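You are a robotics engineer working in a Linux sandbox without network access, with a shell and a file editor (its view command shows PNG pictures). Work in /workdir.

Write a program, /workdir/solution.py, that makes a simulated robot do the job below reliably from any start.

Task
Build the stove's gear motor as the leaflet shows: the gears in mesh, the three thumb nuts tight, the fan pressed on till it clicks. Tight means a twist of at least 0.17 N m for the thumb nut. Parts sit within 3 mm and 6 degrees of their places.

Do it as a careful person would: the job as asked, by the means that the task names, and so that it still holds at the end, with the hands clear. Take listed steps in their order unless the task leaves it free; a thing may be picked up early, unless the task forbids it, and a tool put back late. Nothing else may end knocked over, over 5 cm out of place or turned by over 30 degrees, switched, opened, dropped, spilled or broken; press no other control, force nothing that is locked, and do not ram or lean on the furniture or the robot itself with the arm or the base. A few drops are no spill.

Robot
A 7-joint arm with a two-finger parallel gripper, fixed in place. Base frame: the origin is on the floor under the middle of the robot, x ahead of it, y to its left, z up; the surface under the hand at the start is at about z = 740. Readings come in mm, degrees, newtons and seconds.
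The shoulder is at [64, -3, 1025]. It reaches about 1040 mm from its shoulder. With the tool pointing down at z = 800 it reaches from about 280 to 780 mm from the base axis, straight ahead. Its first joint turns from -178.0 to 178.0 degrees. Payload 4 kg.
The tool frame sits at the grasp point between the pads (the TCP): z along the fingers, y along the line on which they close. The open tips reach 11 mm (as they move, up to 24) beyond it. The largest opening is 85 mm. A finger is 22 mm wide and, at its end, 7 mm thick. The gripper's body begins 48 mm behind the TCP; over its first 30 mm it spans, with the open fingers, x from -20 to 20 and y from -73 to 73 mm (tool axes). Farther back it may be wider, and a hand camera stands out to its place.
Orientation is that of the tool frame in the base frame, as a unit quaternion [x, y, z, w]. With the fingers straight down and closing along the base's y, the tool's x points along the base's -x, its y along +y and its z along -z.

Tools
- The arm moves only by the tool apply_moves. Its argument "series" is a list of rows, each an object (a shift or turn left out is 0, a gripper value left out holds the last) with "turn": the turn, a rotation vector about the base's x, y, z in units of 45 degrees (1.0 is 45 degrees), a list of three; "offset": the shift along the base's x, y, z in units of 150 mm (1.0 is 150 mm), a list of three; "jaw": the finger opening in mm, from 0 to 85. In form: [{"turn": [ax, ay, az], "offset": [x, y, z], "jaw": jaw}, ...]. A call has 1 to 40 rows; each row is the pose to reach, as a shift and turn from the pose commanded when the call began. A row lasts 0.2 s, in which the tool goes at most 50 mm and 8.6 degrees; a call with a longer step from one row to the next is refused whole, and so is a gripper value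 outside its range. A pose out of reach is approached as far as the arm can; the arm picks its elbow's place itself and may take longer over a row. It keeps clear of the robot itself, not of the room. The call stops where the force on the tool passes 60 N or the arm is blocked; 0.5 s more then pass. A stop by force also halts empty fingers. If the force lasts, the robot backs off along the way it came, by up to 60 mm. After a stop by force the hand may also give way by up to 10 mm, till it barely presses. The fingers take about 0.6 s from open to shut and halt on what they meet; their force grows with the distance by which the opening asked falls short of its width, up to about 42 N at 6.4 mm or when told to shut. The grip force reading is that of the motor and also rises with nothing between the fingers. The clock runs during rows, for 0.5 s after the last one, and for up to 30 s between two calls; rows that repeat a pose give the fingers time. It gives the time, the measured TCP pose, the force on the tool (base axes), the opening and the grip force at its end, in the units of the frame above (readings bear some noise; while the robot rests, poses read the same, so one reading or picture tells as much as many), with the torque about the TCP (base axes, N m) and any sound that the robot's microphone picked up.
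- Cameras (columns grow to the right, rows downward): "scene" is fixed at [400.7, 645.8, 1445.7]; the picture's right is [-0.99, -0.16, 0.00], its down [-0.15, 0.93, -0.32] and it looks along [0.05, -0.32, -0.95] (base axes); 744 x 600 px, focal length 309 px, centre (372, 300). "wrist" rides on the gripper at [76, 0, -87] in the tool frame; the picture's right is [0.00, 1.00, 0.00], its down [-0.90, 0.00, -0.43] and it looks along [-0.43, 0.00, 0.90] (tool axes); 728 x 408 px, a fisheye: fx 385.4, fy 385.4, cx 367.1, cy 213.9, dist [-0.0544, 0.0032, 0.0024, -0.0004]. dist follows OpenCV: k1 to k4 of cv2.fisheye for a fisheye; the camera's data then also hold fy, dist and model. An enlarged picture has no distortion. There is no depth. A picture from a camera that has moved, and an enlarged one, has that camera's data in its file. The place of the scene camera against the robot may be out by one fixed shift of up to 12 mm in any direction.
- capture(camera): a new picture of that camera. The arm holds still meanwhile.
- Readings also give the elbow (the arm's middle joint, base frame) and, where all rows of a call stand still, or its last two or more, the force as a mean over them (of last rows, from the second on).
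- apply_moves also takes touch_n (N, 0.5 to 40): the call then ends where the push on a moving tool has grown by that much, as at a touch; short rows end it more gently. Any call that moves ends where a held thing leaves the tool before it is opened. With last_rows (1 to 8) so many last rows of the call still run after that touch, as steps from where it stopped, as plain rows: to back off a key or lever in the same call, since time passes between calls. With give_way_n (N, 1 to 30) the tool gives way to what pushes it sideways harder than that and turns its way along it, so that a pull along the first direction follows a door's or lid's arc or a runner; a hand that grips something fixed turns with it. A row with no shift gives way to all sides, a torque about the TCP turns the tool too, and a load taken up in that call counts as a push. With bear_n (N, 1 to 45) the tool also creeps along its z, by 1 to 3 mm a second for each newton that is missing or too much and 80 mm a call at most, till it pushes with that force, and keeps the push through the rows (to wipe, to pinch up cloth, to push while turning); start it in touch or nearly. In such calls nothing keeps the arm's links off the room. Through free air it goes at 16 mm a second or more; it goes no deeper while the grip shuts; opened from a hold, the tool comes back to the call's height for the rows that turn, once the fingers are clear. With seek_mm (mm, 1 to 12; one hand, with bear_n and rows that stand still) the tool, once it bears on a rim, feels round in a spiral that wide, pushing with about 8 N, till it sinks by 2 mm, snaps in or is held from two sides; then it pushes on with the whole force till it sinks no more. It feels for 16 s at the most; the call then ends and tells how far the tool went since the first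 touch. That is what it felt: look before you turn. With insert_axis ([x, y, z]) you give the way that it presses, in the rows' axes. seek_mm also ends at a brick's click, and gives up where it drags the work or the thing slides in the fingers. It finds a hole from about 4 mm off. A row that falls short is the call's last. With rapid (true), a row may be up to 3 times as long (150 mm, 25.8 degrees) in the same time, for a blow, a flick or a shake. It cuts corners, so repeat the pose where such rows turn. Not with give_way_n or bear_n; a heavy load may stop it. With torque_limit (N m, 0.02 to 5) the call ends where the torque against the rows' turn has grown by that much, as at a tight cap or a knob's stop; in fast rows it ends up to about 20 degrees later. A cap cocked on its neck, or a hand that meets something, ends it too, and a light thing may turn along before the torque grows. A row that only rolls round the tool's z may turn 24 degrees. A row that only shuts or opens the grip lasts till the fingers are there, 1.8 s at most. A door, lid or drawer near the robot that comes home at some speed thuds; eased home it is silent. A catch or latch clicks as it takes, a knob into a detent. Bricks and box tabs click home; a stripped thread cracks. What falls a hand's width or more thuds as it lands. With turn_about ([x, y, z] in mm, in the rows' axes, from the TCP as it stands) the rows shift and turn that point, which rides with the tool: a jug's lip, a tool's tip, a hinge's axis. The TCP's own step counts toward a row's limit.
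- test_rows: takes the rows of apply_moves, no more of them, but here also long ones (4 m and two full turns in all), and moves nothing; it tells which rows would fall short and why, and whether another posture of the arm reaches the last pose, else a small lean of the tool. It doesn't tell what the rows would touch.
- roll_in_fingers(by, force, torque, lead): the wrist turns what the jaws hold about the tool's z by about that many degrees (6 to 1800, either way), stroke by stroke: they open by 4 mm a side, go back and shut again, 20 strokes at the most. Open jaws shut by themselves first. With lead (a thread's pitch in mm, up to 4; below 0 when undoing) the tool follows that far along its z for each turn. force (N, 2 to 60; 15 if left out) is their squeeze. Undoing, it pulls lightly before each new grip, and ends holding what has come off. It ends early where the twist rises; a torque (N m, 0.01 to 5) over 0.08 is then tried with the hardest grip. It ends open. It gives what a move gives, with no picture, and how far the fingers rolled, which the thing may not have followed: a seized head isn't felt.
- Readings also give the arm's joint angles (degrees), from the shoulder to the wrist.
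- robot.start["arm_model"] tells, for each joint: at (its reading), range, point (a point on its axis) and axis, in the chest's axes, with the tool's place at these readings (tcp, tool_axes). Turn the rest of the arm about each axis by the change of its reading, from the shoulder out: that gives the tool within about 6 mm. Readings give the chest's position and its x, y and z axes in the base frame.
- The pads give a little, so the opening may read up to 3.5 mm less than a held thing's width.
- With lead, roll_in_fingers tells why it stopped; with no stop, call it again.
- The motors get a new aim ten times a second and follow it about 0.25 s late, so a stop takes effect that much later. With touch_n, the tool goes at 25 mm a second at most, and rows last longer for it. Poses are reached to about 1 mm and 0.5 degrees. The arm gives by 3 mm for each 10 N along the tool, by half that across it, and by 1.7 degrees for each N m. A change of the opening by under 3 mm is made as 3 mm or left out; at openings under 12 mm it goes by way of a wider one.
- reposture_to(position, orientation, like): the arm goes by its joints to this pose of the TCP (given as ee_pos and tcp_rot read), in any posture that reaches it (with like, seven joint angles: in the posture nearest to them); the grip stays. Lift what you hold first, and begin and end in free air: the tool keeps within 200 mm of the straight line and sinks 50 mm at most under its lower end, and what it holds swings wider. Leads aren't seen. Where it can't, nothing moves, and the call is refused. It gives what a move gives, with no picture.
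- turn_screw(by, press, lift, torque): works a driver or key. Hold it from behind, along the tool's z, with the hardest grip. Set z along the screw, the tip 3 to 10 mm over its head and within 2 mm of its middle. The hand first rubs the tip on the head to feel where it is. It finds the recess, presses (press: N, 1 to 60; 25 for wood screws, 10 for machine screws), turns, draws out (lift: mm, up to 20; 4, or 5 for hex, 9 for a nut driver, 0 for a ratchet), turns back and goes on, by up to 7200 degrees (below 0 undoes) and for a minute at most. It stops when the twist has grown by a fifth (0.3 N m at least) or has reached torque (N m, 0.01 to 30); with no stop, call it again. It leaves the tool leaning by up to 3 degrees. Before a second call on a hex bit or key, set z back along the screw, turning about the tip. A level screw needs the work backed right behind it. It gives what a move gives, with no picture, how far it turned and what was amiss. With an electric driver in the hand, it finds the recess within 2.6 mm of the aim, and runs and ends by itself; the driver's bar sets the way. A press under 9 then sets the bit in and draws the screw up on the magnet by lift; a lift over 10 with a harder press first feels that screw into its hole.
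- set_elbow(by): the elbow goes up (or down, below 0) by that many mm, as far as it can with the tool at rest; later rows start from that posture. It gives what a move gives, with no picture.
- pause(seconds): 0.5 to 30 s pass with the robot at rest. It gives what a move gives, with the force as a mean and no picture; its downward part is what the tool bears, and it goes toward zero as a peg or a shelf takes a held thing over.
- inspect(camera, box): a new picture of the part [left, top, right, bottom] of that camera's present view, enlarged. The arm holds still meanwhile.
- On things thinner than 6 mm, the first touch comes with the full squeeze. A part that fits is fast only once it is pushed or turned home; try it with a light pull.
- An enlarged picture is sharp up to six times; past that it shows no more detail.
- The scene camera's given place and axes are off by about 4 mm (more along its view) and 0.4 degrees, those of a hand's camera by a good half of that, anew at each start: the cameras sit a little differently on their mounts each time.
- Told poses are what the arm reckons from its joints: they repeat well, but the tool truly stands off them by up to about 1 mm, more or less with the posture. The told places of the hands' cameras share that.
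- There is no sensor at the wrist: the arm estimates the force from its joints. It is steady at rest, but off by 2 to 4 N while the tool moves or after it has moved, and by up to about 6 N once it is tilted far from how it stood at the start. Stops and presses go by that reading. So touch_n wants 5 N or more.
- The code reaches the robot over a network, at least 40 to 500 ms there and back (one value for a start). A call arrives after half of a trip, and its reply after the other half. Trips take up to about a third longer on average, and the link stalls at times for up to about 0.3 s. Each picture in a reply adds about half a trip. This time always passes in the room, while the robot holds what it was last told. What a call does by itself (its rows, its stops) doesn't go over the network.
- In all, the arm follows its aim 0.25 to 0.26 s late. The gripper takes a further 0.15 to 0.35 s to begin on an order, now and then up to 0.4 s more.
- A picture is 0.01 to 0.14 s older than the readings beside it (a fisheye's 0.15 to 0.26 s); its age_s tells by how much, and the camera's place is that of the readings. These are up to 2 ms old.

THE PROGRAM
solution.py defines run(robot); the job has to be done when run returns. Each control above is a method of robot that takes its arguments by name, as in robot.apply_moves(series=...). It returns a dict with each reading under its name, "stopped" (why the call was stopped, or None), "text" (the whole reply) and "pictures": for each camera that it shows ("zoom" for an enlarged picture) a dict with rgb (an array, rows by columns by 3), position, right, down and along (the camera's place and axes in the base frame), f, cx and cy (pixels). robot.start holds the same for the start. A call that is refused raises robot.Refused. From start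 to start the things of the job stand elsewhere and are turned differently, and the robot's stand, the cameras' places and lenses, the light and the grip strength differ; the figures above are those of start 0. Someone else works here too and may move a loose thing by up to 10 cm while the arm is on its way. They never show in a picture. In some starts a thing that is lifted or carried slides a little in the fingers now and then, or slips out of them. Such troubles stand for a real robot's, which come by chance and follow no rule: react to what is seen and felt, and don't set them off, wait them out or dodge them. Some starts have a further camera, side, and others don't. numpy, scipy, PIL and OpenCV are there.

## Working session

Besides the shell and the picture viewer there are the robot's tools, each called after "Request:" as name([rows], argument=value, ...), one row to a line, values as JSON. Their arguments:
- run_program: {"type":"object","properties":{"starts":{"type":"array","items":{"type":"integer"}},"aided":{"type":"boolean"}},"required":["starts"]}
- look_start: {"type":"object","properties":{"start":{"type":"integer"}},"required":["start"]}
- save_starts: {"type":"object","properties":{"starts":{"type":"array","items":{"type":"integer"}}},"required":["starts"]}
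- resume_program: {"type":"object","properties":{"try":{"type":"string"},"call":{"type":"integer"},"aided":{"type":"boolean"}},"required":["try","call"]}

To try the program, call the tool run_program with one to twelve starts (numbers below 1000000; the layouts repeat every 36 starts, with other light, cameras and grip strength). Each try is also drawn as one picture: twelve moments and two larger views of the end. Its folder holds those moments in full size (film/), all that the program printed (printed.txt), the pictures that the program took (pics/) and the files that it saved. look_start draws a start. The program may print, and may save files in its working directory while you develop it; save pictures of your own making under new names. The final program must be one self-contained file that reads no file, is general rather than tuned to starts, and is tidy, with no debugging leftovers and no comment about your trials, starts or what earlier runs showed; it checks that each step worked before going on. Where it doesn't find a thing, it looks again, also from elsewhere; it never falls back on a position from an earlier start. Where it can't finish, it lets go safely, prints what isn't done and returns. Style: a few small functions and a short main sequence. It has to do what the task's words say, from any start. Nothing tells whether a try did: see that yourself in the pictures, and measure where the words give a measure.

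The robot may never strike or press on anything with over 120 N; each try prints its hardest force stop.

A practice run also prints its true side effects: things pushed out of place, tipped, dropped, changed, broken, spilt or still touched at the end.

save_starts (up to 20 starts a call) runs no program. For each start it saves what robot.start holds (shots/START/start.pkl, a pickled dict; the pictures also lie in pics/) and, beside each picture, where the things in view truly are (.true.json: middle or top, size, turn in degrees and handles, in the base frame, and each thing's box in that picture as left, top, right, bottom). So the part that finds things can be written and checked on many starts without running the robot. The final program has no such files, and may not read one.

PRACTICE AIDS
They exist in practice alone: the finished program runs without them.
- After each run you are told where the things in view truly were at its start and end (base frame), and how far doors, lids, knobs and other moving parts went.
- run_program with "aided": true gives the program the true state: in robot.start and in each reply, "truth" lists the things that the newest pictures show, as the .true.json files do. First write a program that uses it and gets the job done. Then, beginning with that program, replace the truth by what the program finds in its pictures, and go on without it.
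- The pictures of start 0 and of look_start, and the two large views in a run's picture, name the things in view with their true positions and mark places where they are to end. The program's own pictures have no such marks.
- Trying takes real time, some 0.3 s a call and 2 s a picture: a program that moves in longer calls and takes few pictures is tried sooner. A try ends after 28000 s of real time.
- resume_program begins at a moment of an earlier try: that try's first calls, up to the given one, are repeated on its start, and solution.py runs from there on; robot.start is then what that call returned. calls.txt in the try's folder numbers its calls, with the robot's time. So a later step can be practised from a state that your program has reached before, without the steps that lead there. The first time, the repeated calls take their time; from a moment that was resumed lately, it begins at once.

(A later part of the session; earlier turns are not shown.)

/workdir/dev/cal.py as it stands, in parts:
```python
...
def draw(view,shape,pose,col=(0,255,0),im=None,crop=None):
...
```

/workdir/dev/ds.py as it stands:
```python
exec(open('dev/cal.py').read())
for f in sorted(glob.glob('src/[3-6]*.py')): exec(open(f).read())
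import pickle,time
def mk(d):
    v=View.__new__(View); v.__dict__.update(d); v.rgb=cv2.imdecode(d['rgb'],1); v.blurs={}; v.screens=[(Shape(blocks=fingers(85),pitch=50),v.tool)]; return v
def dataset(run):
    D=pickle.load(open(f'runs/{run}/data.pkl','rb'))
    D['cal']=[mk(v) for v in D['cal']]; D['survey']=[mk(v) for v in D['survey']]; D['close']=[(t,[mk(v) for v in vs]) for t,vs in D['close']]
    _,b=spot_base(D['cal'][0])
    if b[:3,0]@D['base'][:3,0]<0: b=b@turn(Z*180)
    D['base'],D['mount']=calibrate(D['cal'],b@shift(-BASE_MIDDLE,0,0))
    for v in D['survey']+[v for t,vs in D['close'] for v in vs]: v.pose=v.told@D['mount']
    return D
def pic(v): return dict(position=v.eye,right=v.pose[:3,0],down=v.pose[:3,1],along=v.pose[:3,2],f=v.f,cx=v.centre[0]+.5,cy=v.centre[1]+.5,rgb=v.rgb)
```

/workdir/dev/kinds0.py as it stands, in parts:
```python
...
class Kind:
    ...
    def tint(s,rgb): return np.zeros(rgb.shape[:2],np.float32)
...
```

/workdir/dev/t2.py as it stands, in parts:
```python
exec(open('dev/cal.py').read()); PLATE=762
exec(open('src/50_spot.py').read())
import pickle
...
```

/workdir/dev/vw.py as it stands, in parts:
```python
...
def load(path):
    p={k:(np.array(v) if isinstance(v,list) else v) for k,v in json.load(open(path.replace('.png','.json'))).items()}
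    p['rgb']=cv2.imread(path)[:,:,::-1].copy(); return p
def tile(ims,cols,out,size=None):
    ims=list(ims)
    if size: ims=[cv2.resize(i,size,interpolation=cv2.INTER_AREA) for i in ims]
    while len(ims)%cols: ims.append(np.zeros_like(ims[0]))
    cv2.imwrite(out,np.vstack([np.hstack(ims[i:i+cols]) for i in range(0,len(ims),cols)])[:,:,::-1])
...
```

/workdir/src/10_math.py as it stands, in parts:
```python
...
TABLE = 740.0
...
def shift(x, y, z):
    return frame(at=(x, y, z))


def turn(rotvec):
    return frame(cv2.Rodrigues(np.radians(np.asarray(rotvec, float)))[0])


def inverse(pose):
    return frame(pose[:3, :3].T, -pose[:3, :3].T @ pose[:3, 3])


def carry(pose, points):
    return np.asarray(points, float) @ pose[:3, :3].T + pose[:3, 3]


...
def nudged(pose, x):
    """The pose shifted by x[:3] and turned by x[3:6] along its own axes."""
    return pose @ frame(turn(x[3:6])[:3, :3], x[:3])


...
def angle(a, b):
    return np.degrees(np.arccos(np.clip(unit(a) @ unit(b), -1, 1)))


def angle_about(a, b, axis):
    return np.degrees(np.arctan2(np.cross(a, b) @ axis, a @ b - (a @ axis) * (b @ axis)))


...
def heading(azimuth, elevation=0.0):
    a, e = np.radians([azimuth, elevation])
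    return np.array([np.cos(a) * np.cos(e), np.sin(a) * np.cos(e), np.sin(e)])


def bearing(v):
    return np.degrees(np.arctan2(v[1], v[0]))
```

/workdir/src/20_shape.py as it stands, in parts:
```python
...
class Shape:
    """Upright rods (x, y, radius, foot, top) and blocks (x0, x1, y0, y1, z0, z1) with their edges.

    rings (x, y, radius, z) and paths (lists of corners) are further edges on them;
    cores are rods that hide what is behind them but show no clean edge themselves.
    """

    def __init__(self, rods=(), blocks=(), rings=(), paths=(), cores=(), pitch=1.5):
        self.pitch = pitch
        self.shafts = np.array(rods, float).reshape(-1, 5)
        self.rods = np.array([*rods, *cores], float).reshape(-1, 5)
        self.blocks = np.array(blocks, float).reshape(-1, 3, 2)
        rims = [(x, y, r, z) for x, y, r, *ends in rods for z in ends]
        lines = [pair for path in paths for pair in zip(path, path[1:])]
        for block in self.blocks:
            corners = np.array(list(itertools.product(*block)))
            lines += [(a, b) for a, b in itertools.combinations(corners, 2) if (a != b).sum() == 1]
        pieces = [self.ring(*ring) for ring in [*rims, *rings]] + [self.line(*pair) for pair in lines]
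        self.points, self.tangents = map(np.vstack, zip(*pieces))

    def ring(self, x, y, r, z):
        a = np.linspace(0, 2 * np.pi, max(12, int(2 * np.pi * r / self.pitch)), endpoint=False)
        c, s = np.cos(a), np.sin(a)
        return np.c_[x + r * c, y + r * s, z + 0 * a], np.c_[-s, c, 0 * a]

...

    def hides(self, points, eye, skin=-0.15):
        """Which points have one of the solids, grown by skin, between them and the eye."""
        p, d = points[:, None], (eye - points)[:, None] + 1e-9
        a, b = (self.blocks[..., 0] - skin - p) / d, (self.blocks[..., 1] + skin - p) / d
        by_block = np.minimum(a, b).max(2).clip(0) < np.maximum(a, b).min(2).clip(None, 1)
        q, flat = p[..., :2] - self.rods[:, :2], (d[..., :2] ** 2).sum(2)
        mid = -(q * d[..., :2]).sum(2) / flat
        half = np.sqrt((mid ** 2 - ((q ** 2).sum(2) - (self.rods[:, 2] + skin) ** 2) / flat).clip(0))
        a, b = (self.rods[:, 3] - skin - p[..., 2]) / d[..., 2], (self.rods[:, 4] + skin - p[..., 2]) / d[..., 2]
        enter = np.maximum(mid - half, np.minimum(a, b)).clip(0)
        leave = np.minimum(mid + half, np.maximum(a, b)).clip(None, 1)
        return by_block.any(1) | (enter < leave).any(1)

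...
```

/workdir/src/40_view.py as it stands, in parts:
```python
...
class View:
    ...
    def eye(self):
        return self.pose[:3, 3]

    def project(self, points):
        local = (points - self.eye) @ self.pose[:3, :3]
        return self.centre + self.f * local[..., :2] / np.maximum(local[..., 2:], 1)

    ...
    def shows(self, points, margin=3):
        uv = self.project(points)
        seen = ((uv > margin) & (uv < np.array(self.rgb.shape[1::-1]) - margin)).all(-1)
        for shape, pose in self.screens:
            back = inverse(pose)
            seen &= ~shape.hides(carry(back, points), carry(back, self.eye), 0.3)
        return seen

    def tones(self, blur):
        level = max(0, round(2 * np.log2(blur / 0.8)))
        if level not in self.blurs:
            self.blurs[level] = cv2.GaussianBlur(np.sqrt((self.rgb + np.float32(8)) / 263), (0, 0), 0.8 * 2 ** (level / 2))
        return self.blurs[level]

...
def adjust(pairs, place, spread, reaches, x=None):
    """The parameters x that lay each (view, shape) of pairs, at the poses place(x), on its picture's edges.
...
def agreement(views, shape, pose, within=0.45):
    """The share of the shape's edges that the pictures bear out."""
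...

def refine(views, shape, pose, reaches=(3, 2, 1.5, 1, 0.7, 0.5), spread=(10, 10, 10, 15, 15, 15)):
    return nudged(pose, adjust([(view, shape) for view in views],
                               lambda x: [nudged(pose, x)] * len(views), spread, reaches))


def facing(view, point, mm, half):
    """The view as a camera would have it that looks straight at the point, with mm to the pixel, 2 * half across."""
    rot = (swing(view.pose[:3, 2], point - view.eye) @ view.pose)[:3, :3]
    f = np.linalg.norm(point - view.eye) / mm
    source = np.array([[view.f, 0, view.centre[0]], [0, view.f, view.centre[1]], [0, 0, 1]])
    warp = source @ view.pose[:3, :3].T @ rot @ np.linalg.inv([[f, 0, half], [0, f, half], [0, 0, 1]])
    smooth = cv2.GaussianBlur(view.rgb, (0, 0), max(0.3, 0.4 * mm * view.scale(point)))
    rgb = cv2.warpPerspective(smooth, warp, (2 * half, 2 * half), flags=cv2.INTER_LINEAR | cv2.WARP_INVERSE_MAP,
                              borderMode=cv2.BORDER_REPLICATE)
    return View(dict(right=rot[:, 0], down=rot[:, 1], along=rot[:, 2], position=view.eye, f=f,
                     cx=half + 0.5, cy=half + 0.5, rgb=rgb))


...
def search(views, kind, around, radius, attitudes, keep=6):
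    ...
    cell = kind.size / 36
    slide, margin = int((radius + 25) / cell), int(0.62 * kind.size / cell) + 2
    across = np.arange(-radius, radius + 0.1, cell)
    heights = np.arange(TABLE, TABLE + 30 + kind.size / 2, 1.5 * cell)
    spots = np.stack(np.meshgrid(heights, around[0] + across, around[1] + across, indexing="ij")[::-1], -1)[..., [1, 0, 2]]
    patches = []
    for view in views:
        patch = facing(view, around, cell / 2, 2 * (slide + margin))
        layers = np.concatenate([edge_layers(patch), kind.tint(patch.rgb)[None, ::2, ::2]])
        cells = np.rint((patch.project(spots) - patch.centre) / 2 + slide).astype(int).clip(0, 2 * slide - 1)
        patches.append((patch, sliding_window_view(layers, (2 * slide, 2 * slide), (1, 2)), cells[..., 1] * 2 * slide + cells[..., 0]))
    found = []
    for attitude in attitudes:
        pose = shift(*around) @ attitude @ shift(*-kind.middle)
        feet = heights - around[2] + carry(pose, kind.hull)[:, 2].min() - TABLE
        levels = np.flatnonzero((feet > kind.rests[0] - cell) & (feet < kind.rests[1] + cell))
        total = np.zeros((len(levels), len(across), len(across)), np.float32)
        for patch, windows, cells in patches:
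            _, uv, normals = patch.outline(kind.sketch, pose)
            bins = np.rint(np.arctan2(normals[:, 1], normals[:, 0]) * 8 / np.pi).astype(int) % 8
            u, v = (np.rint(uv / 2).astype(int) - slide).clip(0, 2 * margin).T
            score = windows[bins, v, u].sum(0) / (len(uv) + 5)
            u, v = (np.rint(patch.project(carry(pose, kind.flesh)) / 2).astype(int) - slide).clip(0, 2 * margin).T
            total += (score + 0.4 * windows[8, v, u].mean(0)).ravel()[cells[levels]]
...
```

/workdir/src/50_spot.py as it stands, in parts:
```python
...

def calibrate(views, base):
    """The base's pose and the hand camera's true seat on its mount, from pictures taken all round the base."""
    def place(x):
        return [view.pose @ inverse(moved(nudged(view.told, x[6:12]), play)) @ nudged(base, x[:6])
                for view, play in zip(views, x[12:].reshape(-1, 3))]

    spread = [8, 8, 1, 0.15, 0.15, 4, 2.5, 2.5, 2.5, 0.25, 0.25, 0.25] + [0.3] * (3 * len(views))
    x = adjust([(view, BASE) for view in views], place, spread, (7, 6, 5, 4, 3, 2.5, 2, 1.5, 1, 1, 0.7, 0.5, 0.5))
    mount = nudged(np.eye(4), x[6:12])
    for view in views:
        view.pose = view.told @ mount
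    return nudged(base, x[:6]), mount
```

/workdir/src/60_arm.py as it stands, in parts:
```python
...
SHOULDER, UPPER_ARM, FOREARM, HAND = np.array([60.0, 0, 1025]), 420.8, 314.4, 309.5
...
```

View /workdir/view/a.png

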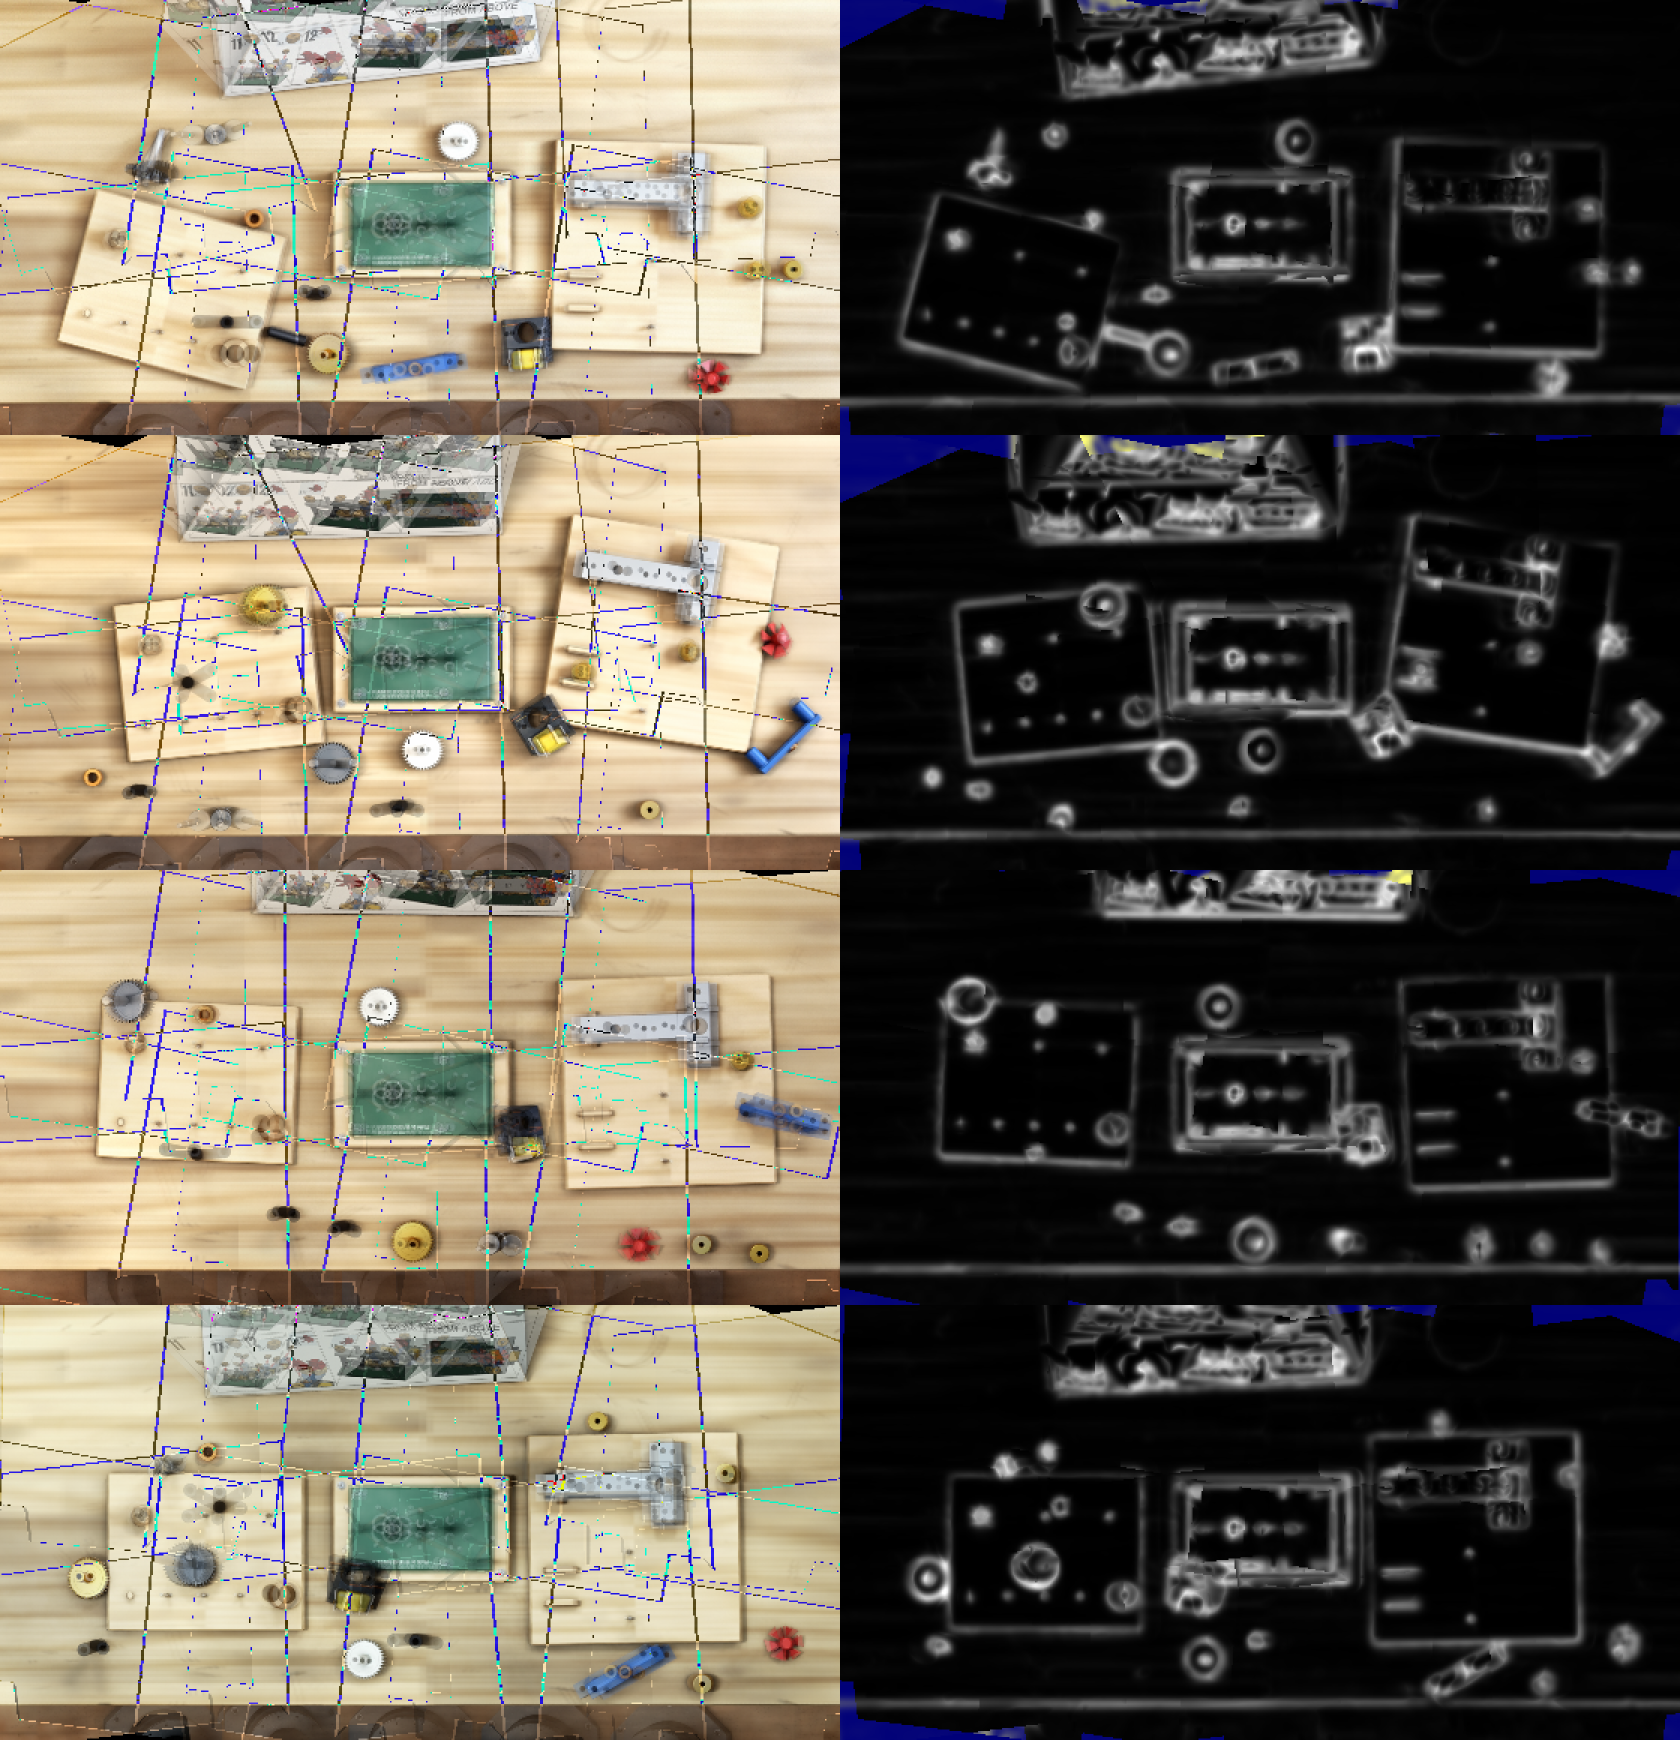

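```bash
cd /workdir; python - <<'E'
s=open('src/20_shape.py').read()
s=s.replace('''    cores are rods that hide what is behind them but show no clean edge themselves.
    """

    def __init__(self, rods=(), blocks=(), rings=(), paths=(), cores=(), pitch=1.5):''','''    cores are rods that hide what is behind them but show no clean edge themselves;
    fringes are rods that neither hide nor show, round teeth and blades.
    """

    def __init__(self, rods=(), blocks=(), rings=(), paths=(), cores=(), fringes=(), pitch=1.5):''')
s=s.replace('''        self.blocks = np.array(blocks''','''        self.bulk = np.array([*rods, *cores, *fringes], float).reshape(-1, 5)
        self.blocks = np.array(blocks''')
s=s.replace('''        self.points, self.tangents = map(np.vstack, zip(*pieces))
''','''        self.points, self.tangents = map(np.vstack, zip(*pieces))
        self.hull = np.vstack([self.points] + [self.ring(x, y, r, z)[0] for x, y, r, *ends in [*cores, *fringes] for z in ends])
''')
s=s.replace('''    def hides(self''','''    def distance(self, points):
        """How far each point is from the nearest solid; below zero inside."""
        p = points[:, None]
        rods = np.stack([np.linalg.norm(p[..., :2] - self.bulk[:, :2], axis=2) - self.bulk[:, 2],
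                         np.maximum(self.bulk[:, 3] - p[..., 2], p[..., 2] - self.bulk[:, 4])], 2)
        blocks = np.maximum(self.blocks[..., 0] - p, p - self.blocks[..., 1])
        return np.hstack([np.linalg.norm(d.clip(0), axis=2) + d.max(2).clip(None, 0) for d in (rods, blocks)]).min(1)

    def hides(self''')
open('src/20_shape.py','w').write(s)
E
cat > src/30_models.py <<'E'

# ---------------------------------------------------------------- the things

class Kind:
    """A kind of part, in a frame with z along its axis and the origin at its foot.

    period is the turn about z after which it looks the same (0 if round); tint tells which colours it may have.
    """

    def __init__(self, name, spec, tint, flesh, period=0, flips=False):
        self.name, self.tint, self.flesh, self.period, self.flips = name, tint, np.array(flesh, float), period, flips
        self.shape = Shape(**spec)
        low, high = self.shape.hull.min(0), self.shape.hull.max(0)
        self.middle = (low + high) / 2 * ((1, 1, 1) if period == 360 else Z)
        self.size = 2 * np.linalg.norm(self.shape.hull - self.middle, axis=1).max()
        self.sketch = Shape(**spec, pitch=self.size / 14)

    def attitudes(self, most_tilt, step=15):
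        """Turns that cover the ways in which it may lie."""
        return [turn(heading(azimuth) * tilt) @ turn(Z * yaw)
                for tilt in range(0, min(most_tilt, 90 if self.flips else 180) + 1, step)
                for azimuth in np.linspace(0, 360, max(1, round(360 * np.sin(np.radians(tilt)) / step)), endpoint=False)
                for yaw in range(0, max(self.period, 1), 10)]

    def apart(self, a, b):
        """About how far (mm) its surface lies apart in the two poses."""
        lean = angle(a[:3, 2], b[:3, 2])
        spin = self.period and abs((angle_about(a[:3, 0], b[:3, 0], a[:3, 2]) + self.period / 2) % self.period - self.period / 2)
        turned = (min(lean, 180 - lean) if self.flips else lean) + spin
        return np.linalg.norm(carry(a, self.middle) - carry(b, self.middle)) + np.radians(turned) * self.size / 2


def circle(radius, z, n=12):
    return [heading(a) * radius + Z * z for a in np.arange(n) * 360 / n]


def gear(root, under, over, engraved, pinion, hub, top, bore):
    return dict(rods=[(0, 0, hub, over, top)], cores=[(0, 0, root, under, over), (0, 0, pinion - 3, 0, under)],
                rings=[(0, 0, root, over), (0, 0, root, under), (0, 0, engraved, over), (0, 0, bore, top)],
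                fringes=[(0, 0, root + 3.6, under, over), (0, 0, pinion, 0, under)])


def black(r, g, b):
    return np.maximum(r, b) < 105


def blue(r, g, b):
    return b > 1.15 * r + 5


def red(r, g, b):
    return (r > 1.5 * g) & (g < 1.35 * b + 15)


def grey(r, g, b):
    return r < 1.15 * b + 5


def golden(r, g, b):
    return (b < 0.45 * r) | (g > 0.94 * r) & (b < 0.75 * r)


BUSH = Kind("bush", dict(rods=[(0, 0, 8.85, 0, 7.4), (0, 0, 11.9, 7.4, 13.9)], rings=[(0, 0, 7.1, 14.06), (0, 0, 6.3, 0)]),
            golden, circle(9.5, 14) + circle(7.5, 0))
OUTPUT = Kind("output gear", dict(rods=[(0, 0, 5.97, 19.3, 78.1), (0, 0, 5.97, 1.5, 13.3)], cores=[(0, 0, 24.66, 13.3, 19.3)],
                                  rings=[(0, 0, 24.66, 19.3), (0, 0, 24.66, 13.3), (0, 0, 20.6, 19.3), (0, 0, 4.14, 79.9), (0, 0, 4.2, 0)],
                                  fringes=[(0, 0, 28.3, 13.3, 19.3)]), grey, circle(16, 17) + [Z * z for z in range(30, 80, 10)])
BRASS = Kind("brass gear", gear(24.79, 9.3, 15.3, 20.64, 10.4, 6.93, 35, 3.82), golden, circle(16, 14))
NYLON = Kind("nylon gear", gear(23.43, 8.3, 14.25, 19.3, 10.4, 6.91, 25.84, 3.19), grey, circle(15, 13))
SLEEVE = Kind("sleeve", dict(rods=[(0, 0, 7.93, 0, 49.9)], rings=[(0, 0, 4, 49.9), (0, 0, 4, 0)]),
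              black, [p for z in range(5, 50, 10) for p in circle(4, z, 4)], flips=True)
TOP = Kind("top plate", dict(
    blocks=[(-55.7, 88.6, -16.85, 16.85, 0, 7.85), (88.6, 128.7, -54.4, 54.4, 0, 7.85),
            (88.6, 128.7, 17.3, 25.4, 7.85, 14.06), (88.6, 128.7, -25.4, -17.3, 7.85, 14.06)],
    rods=[(105, y, 2.17, 14.06, 20.3) for y in (-22, 22)],
    rings=[(x, y, 3.57, 7.85) for x, y in ((-44, 0), (36, 0), (72, 0), (105, 44), (105, -44))]
    + [(0, 0, 6.55, 7.85), (105, 0, 10.97, 7.85)]),
    grey, [(x, y, 8) for x in range(-40, 90, 20) for y in (-10, 10)] + [(x, y, 8) for x in (95, 120) for y in (-40, 40)], 360)
ROTOR = Kind("rotor", dict(rods=[(0, 0, 2.97, 69.3, 77.7), (0, 0, 3.94, 51.1, 69.3), (0, 0, 12.88, 34.1, 51.1), (0, 0, 12.88, 23.6, 30)],
                           cores=[(0, 0, 11, 30, 34.1), (0, 0, 10, 20, 23.6), (0, 0, 4.5, 0, 20)], fringes=[(0, 0, 9, 0, 9), (0, 0, 3, 0, 79.5)]),
             grey, circle(8, 50, 6) + circle(8, 38, 6) + circle(8, 26, 6) + [Z * 4, Z * 60])
COIL = Kind("coil", dict(
    blocks=[(-18.74, 20.28, -28.86, 28.86, 0, 17.59), (20.28, 40.66, 17, 28.86, 0, 17.59), (20.28, 40.66, -28.86, -17, 0, 17.59),
            (22.5, 48.13, 15.39, 17, -4.8, 23.5), (22.5, 48.13, -17, -15.39, -4.8, 23.5)],
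    cores=[(35, y, 10, -2, 21) for y in (-6, 6)], rings=[(0, 0, 14.04, 17.59), (0, 22, 3.22, 17.59), (0, -22, 3.22, 17.59)]),
    black, [(x, y, z) for x in (-12, 12, 32) for y in (-23, 23) for z in (4, 15)], 360)
BRIDGE = Kind("bridge", dict(blocks=[(-9.8, 9.8, -52.51, 52.51, 26.52, 34.06)],
                             rods=[(0, 44, 8.77, 0, 26.52), (0, -44, 8.77, 0, 26.52), (0, 0, 8.03, 34.06, 38.27)],
                             rings=[(0, 44, 3.9, 34.06), (0, -44, 3.9, 34.06), (0, 0, 5.01, 38.27)]),
              blue, [(x, y, 31) for x in (-6, 6) for y in (-48, -32, -18, 18, 32, 48)] + [(0, 44, 10), (0, -44, 10)], 180)
NUT = Kind("nut", dict(rods=[(0, 0, 8, 0, 5), (0, 0, 12.48, 5, 14.2)], rings=[(0, 0, 3.3, 14.2), (0, 0, 3.5, 0)]),
           golden, circle(9, 14) + circle(9, 7))
FAN = Kind("fan", dict(rods=[(0, 0, 7.97, 10.78, 18.71)], cores=[(0, 0, 7, 0, 10.78)], fringes=[(0, 0, 23.5, 0.5, 7.5)],
                       paths=[carry(turn(Z * a), [(6.5, -1.74, 2.97), (22.4, -8.28, 1.15), (22.25, 8.67, 7.18), (6.5, 2.08, 7.18)])
                              for a in range(0, 360, 60)]), red, circle(17, 4, 6) + circle(4, 18, 4), 60)

PLATE, BOARD = TABLE + 22, TABLE + 11.5
STUDS = [(-44, 0, 67), (105, 44, 102), (105, -44, 102)]
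BASE = Shape(
    rods=[(0, 0, 12.8, 0, 9.1), (36, 0, 5.8, 0, 15.3), (72, 0, 5.8, 0, 24.3), (36, 0, 2.85, 15.3, 56.6),
          (72, 0, 2.85, 24.3, 56.6), *[(x, y, 2.85, 0, top - 0.7) for x, y, top in STUDS]],
    blocks=[(-57.4, 129.8, -55.6, 55.6, -5, 0)],
    rings=[(0, 0, 9.4, 9.1), *[(x, y, 5.6, 2.4) for x in (-46, 65.6) for y in (-46, 46)]], pitch=2)
BASE_MIDDLE = 36.0
PLINTH = Shape(blocks=[(-80, 153, -70, 70, -22, -5)], fringes=[(x, y, 6, 0, 5) for x in (-46, 65.6) for y in (-46, 46)], pitch=3)
PEG_BOARD = Shape(
    blocks=[(-129.5, 129.5, -104, 104, -11.5, 0)],
    rods=[(-85, 47.8, 13.9, 0, 14.5), (101.8, -58, 17.9, 0, 29.5), (-99.5, -58, 5, 0, 8), (-0.5, 47.8, 2.2, 0, 12),
          (85, 47.8, 2.2, 0, 12), *[(x, -58, 2.2, 0, 12) for x in (-50, -2, 46)]],
    rings=[(-85, 47.8, 6.5, 14.5), (101.8, -58, 10.9, 29.5)], pitch=2.5)
PARTS_BOARD = Shape(
    blocks=[(-139, 139, -139.5, 139.5, -11.5, 0), (-121, -76, -44, -36, 0, 8), (-121, -76, -88, -80, 0, 8),
            (-102.5, -93, 48, 100, 0, 12)],
    rods=[(-6.4, y, 2.2, 0, 12) for y in (-18, -106)], pitch=2.5)
LEAFLET = Shape(blocks=[(-205, 205, 0, 3, 0, 300)], pitch=3)
LEAFLET_LEAN = turn(X * -28)
E
cat > dev/t6.py <<'E'
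exec(open('dev/ds.py').read())
# colours of each kind at true places
N={'flanged bush':BUSH,'output gear':OUTPUT,'brass gear':BRASS,'nylon gear':NYLON,'spacer sleeve':SLEEVE,'top plate':TOP,'motor rotor':ROTOR,'motor coil':COIL,'bearing bridge':BRIDGE,'thumb nut':NUT,'cooling fan':FAN}
import collections
R=collections.defaultdict(list); W=[]
for s in (0,2,4,7,10,13,21,22,27,29,31,35):
    D=dataset(f'011_start{s}'); pickle.dump((D['base'],D['mount']),open(f'runs/011_start{s}/cal.pkl','wb'))
    print(s,np.round(D['base'][:3,3],1),np.round(D['mount'][:3,3],1),np.median(np.concatenate([v.rgb[::20,::20].reshape(-1,3) for v in D['survey']]),0))
    for t in D['truth']:
        if t['name'] in N and t['tilt']<3:
            k=N[t['name']]; P=shift(*t['centre'])@turn(Z*t['yaw'])@shift(*-k.middle)
            for v in D['survey']:
                p=carry(P,k.flesh)
                if v.shows(p).all():
                    uv=v.project(p).astype(int); c=v.rgb[uv[:,1],uv[:,0]].astype(float); R[k.name].append(k.tint(*c.T).mean())
    W.append([np.mean([f(*np.moveaxis(v.rgb[100:500:5,::5].astype(float),2,0)).mean() for v in D['survey'][:8]]) for f in (black,blue,red,grey,golden)])
for k,v in R.items(): print(k,len(v),np.round(np.percentile(v,[0,10,25,50]),2))
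print(np.round(W,2).T)
E
python dev/t6.py
```

```text
0 [436.4 355.4 763.1] [ 0.3 -2.4  0.9] [181. 155. 115.]
2 [433.9 355.4 763.6] [-2.2  2.6 -0.4] [225. 197. 146.]
4 [ 427.2 -364.2  762. ] [ 0.7  0.1 -0.3] [212. 180. 137.]
7 [ 609.8 -155.5  762.4] [-0.  -2.2  5.5] [206. 183. 131.]
10 [541.4 320.4 761.5] [ 0.9 -0.4  4.6] [227. 203. 162.]
13 [577.5 214.6 762. ] [ 0.9 -0.9  4.2] [233. 207. 155.]
21 [510.7 -56.7 762.2] [0.6 0.1 0.3] [190. 160. 111.]
22 [436.6 427.3 762.1] [-0.3  1.2  4.2] [200. 190. 154.]
27 [505.  285.3 763.6] [-0.4  0.5  0.7] [202. 181. 139.]
29 [436.4 428.1 762.9] [ 1.3 -1.8  3.1] [223. 206. 171.]
31 [508.3  -7.1 762.3] [2.3 0.8 1.9] [208. 185. 144.]
35 [471.  319.9 762.1] [ 0.1 -1.5 -1.9] [219. 188. 147.]
bush 27 [0.25 0.42 0.5  0.88]
output gear 22 [0.65 0.65 0.71 0.82]
brass gear 25 [0.08 0.53 0.67 0.83]
sleeve 98 [0.8 1.  1.  1. ]
rotor 37 [0.45 0.5  0.55 0.7 ]
top plate 11 [1. 1. 1. 1.]
bridge 20 [0.93 0.93 1.   1.  ]
nut 94 [0.   0.22 0.76 1.  ]
fan 25 [0.9 0.9 1.  1. ]
nylon gear 34 [0.92 1.   1.   1.  ]
[[0.12 0.07 0.05 0.07 0.05 0.06 0.1  0.08 0.09 0.05 0.07 0.05]
 [0.01 0.   0.01 0.01 0.06 0.01 0.   0.09 0.04 0.06 0.04 0.01]
 [0.01 0.   0.01 0.01 0.01 0.01 0.01 0.01 0.   0.   0.   0.01]
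 [0.1  0.08 0.08 0.09 0.18 0.12 0.09 0.18 0.1  0.29 0.12 0.1 ]
 [0.04 0.04 0.03 0.04 0.02 0.05 0.07 0.03 0.02 0.02 0.02 0.03]]
```

```bash
cd /workdir; python - <<'E'
s=open('src/40_view.py').read()
s=s.replace('''def refine(views, shape, pose, reaches=(3, 2, 1.5, 1, 0.7, 0.5), spread=(10, 10, 10, 15, 15, 15)):
    return nudged(pose, adjust([(view, shape) for view in views],
                               lambda x: [nudged(pose, x)] * len(views), spread, reaches))
''','''def refine(views, shape, pose, about, spread, reaches=(3, 2, 1.5, 1, 0.7, 0.5)):
    """The pose, shifted and turned along the axes of the frame about, that fits the pictures best."""
    def place(x):
        return [nudged(about, x) @ inverse(about) @ pose] * len(views)

    return place(adjust([(view, shape) for view in views], place, spread, reaches))[0]
''')
s=s.replace("kind.tint(patch.rgb)[None, ::2, ::2]","tinted(patch.rgb, kind.tint)[None, ::2, ::2]")
s=s.replace("kind.hull)","kind.shape.hull)").replace("(feet > kind.rests[0] - cell) & (feet < kind.rests[1] + cell)","(feet > -cell) & (feet < 26 + cell)")
s=s.replace('''def facing(''','''def tinted(rgb, tint):
    return tint(*np.moveaxis(rgb.astype(np.float32), -1, 0)).astype(np.float32)


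def facing(''')
open('src/40_view.py','w').write(s)
s=open('src/50_spot.py').read()
i=s.index('def calibrate')
open('src/50_spot.py','w').write('''
# ---------------------------------------------------------------- finding things

def lattice(xs, ys, step):
    return np.stack(np.meshgrid(np.arange(*xs, step), np.arange(*ys, step), [0.0], indexing="ij"), -1)[:, :, 0]


def laid_flat(view, image, grid):
    """The image's values at the grid's points; NaN where they don't show."""
    values = cv2.remap(image, view.project(grid).astype(np.float32), None, cv2.INTER_LINEAR)
    return np.where(view.shows(grid.reshape(-1, 3)).reshape(values.shape), values, np.nan)


def best_match(grid, plans, stamps, yaws):
    """The pose at which each stamp's points cover most of its plan, and the product of the shares."""
    axes = np.array([grid[1, 0] - grid[0, 0], grid[0, 1] - grid[0, 0]])
    best = 0, None
    for yaw in yaws:
        score = 1
        for plan, stamp in zip(plans, stamps):
            cells = np.rint(carry(turn(Z * yaw), stamp.reshape(-1, 3)) @ axes.T / (axes[0] @ axes[0])).astype(int)
            kernel = np.zeros([2 * abs(cells).max() + 1] * 2, np.float32)
            np.add.at(kernel, tuple(cells.T + len(kernel) // 2), 1 / len(cells))
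            score = score * cv2.filter2D(np.nan_to_num(plan), -1, kernel, borderType=cv2.BORDER_CONSTANT)
        if score.max() > best[0]:
            best = score.max(), shift(*grid.reshape(-1, 3)[score.argmax()]) @ turn(Z * yaw)
    return best


def spot_base(view):
    """How well the picture shows a green plate in a wooden frame, and roughly where, with the robot at its -y."""
    grid, block = lattice((-400, 1000), (-1000, 1000), 4) + Z * PLATE, lattice((-114, 115), (-70, 71), 4)
    inner = (abs(block) < (92, 54, 1)).all(2)
    smooth = cv2.GaussianBlur(view.rgb, (0, 0), 0.8)
    plans = [laid_flat(view, tinted(smooth, tint), grid) for tint in (green, wooden)]
    score, middle = best_match(grid, plans, [block[inner], block[~inner]], range(0, 180, 4))
    if middle is None:
        return 0, None
    return score, middle @ turn(Z * 180 * (carry(inverse(middle), SHOULDER)[1] > 0)) @ shift(-BASE_MIDDLE, 0, 0)


'''+s[i:]+'''

def clutter(views, grid, known=()):
    """How thick the edges lie at the grid's points in every picture, leaving out those of the known (shape, pose)."""
    plans = []
    for view in views:
        scale = view.scale(view.eye + view.pose[:3, 2] * (view.eye[2] - TABLE) / -view.pose[2, 2])
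        power = sum((cv2.Sobel(view.tones(0.35 * scale), -1, *order) * 0.11 * max(scale, 2.3)) ** 2 for order in ((1, 0), (0, 1))).sum(2)
        told = np.zeros(power.shape, np.uint8)
        for shape, pose in known:
            rims = carry(pose, shape.hull)
            for u, v in view.project(rims[view.shows(rims)]).astype(int):
                cv2.circle(told, (u, v), int(3.5 * scale), 1, -1)
        plans.append(laid_flat(view, cv2.GaussianBlur(power / (power + 0.16 ** 2) * (1 - told), (0, 0), 4 * scale), grid))
    return np.where(np.isfinite(plans).sum(0) > 1, np.fmin.reduce(plans), 0).astype(np.float32)


def find_fixtures(views, base):
    """The two boards and the leaflet as (shape, pose), and how far the table's edge is in front of the base."""
    grid = carry(base, lattice((-560, 640), (-330, 330), 2))
    grid[..., 2] = BOARD
    busy = clutter(views, grid, [(BASE, base), (PLINTH, base)]).clip(0, 0.15) / 0.15
    yaws, found = bearing(base[:3, 0]) + np.arange(-30, 31, 2), []
    for board in (PEG_BOARD, PARTS_BOARD):
        _, pose = best_match(grid, [busy], [board.points[board.points[:, 2] == 0]], yaws)
        showing = [view for view in views if view.shows(carry(pose, board.points)).mean() > 0.2]
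        found.append((board, refine(showing, board, pose, pose, (5, 5, 0.01, 0.01, 0.01, 3), (5, 4, 3, 2, 1.5, 1))))
    print_area, before = lattice((-200, 201), (0, 25), 4), lattice((-230, 231), (-24, -7), 4)
    beside = lattice((-250, 251), (0, 25), 4)
    _, foot = best_match(grid, [busy, 1 - busy], [print_area, np.vstack([before.reshape(-1, 3), *[beside[abs(beside[..., 0]) > 222]] * 5])], yaws)
    found.append((LEAFLET, foot @ shift(0, 0, TABLE - BOARD) @ LEAFLET_LEAN))
    return found, 330 - 2 * np.median(busy[:, :80], 0).argmax()
''')
s=open('src/30_models.py').read()
s=s.replace('''def golden(''','''def green(r, g, b):
    return (g + 6 > 1.08 * (r + 6)) & (g > b)


def wooden(r, g, b):
    return (r > g) & (g + 6 > 1.05 * (b + 6)) | (r > 244)


def golden(''')
open('src/30_models.py','w').write(s)
s=open('dev/ds.py').read()
s=s.replace('''    _,b=spot_base(D['cal'][0])
    if b[:3,0]@D['base'][:3,0]<0: b=b@turn(Z*180)
    D['base'],D['mount']=calibrate(D['cal'],b@shift(-BASE_MIDDLE,0,0))
''','''    if os.path.exists(f'runs/{run}/cal.pkl'): D['base'],D['mount']=pickle.load(open(f'runs/{run}/cal.pkl','rb'))
    else:
        D['base'],D['mount']=calibrate(D['cal'],spot_base(D['cal'][0])[1]); pickle.dump((D['base'],D['mount']),open(f'runs/{run}/cal.pkl','wb'))
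''')
s+='''
N={'flanged bush':BUSH,'output gear':OUTPUT,'brass gear':BRASS,'nylon gear':NYLON,'spacer sleeve':SLEEVE,'top plate':TOP,'motor rotor':ROTOR,'motor coil':COIL,'bearing bridge':BRIDGE,'thumb nut':NUT,'cooling fan':FAN}
SETS=(0,2,4,7,10,13,21,22,27,29,31,35)
'''
open('dev/ds.py','w').write(s)
E
cat > dev/t7.py <<'E'
exec(open('dev/ds.py').read())
ims=[]
for s in SETS:
    D=dataset(f'011_start{s}'); t0=time.time(); base=D['base']
    F,front=find_fixtures(D['survey'],base); pickle.dump((F,front),open(f'runs/011_start{s}/fix.pkl','wb'))
    tb=[t for t in D['truth'] if t['name']=='peg board']; tp=[t for t in D['truth'] if t['name']=='top plate'][0]
    print(s,round(time.time()-t0,1),'front',front,'peg',np.round(F[0][1][:2,3]-tb[0]['centre'][:2],1) if tb else '',round(bearing(F[0][1][:3,0])-tb[0]['yaw'],1) if tb else '',
      'plate',np.round(carry(inverse(F[1][1]),tp['centre'])[:2]),round(bearing(F[1][1][:3,0])-tp['yaw'],1),'leaf',np.round(carry(inverse(base),F[2][1][:3,3])),round(angle_about(base[:3,0],F[2][1][:3,0],Z)),[round(agreement(D['survey'],*f,1.0),2) for f in F])
    ims.append(draw(D['survey'][12],*F[2]))
tile(ims,6,'view/a.png',(280,280))
E
python dev/t7.py 2>&1 | sed 's/np.float64//g'
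```

```text
0 4.8 front 234 peg [ 0.7 -0.3] 0.4 plate [-31.  73.] -0.1 leaf [ 20. 230. -23.] 0 [(0.7), (0.71), (0.1)]
2 4.4 front 234 peg [-1.3 -1.6] -0.2 plate [-30.  75.] -0.0 leaf [-58. 222. -23.] 0 [(0.74), (0.67), (0.08)]
4 4.5 front 234 peg   plate [-29.  73.] 0.3 leaf [ 78. 214. -22.] -4 [(0.6), (0.6), (0.08)]
7 4.5 front 234 peg   plate [-28.  72.] 0.2 leaf [-32. 158. -23.] 6 [(0.71), (0.61), (0.36)]
10 4.6 front 234 peg [ 0.4 -0.6] -0.5 plate [-32.  72.] -0.2 leaf [-74. 160. -22.] 2 [(0.68), (0.58), (0.33)]
13 4.5 front 234 peg [ 1.2 -0.7] 0.1 plate [-32.  72.] 0.4 leaf [ -8. 194. -22.] 4 [(0.67), (0.62), (0.23)]
21 4.5 front 234 peg [1.5 0.2] 0.1 plate [-30.  71.] -0.4 leaf [-60. 222. -22.] 6 [(0.65), (0.62), (0.16)]
22 4.9 front 234 peg [0.9 1.5] -0.0 plate [-31.  70.] 0.0 leaf [-34. 188. -22.] 2 [(0.64), (0.69), (0.27)]
27 4.9 front 232 peg   plate [-30.  73.] 0.2 leaf [-40. 220. -23.] -8 [(0.5), (0.57), (0.17)]
29 4.9 front 234 peg   plate [-32.  71.] 0.4 leaf [-16. 192. -23.] 6 [(0.63), (0.53), (0.09)]
31 4.7 front 234 peg [-1.4 -0.8] -0.2 plate [-32.  73.] -0.7 leaf [ 30. 236. -22.] 0 [(0.69), (0.6), (0.12)]
35 4.4 front 234 peg   plate [-32.  73.] 0.4 leaf [-82. 198. -22.] -4 [(0.66), (0.58), (0.28)]
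```

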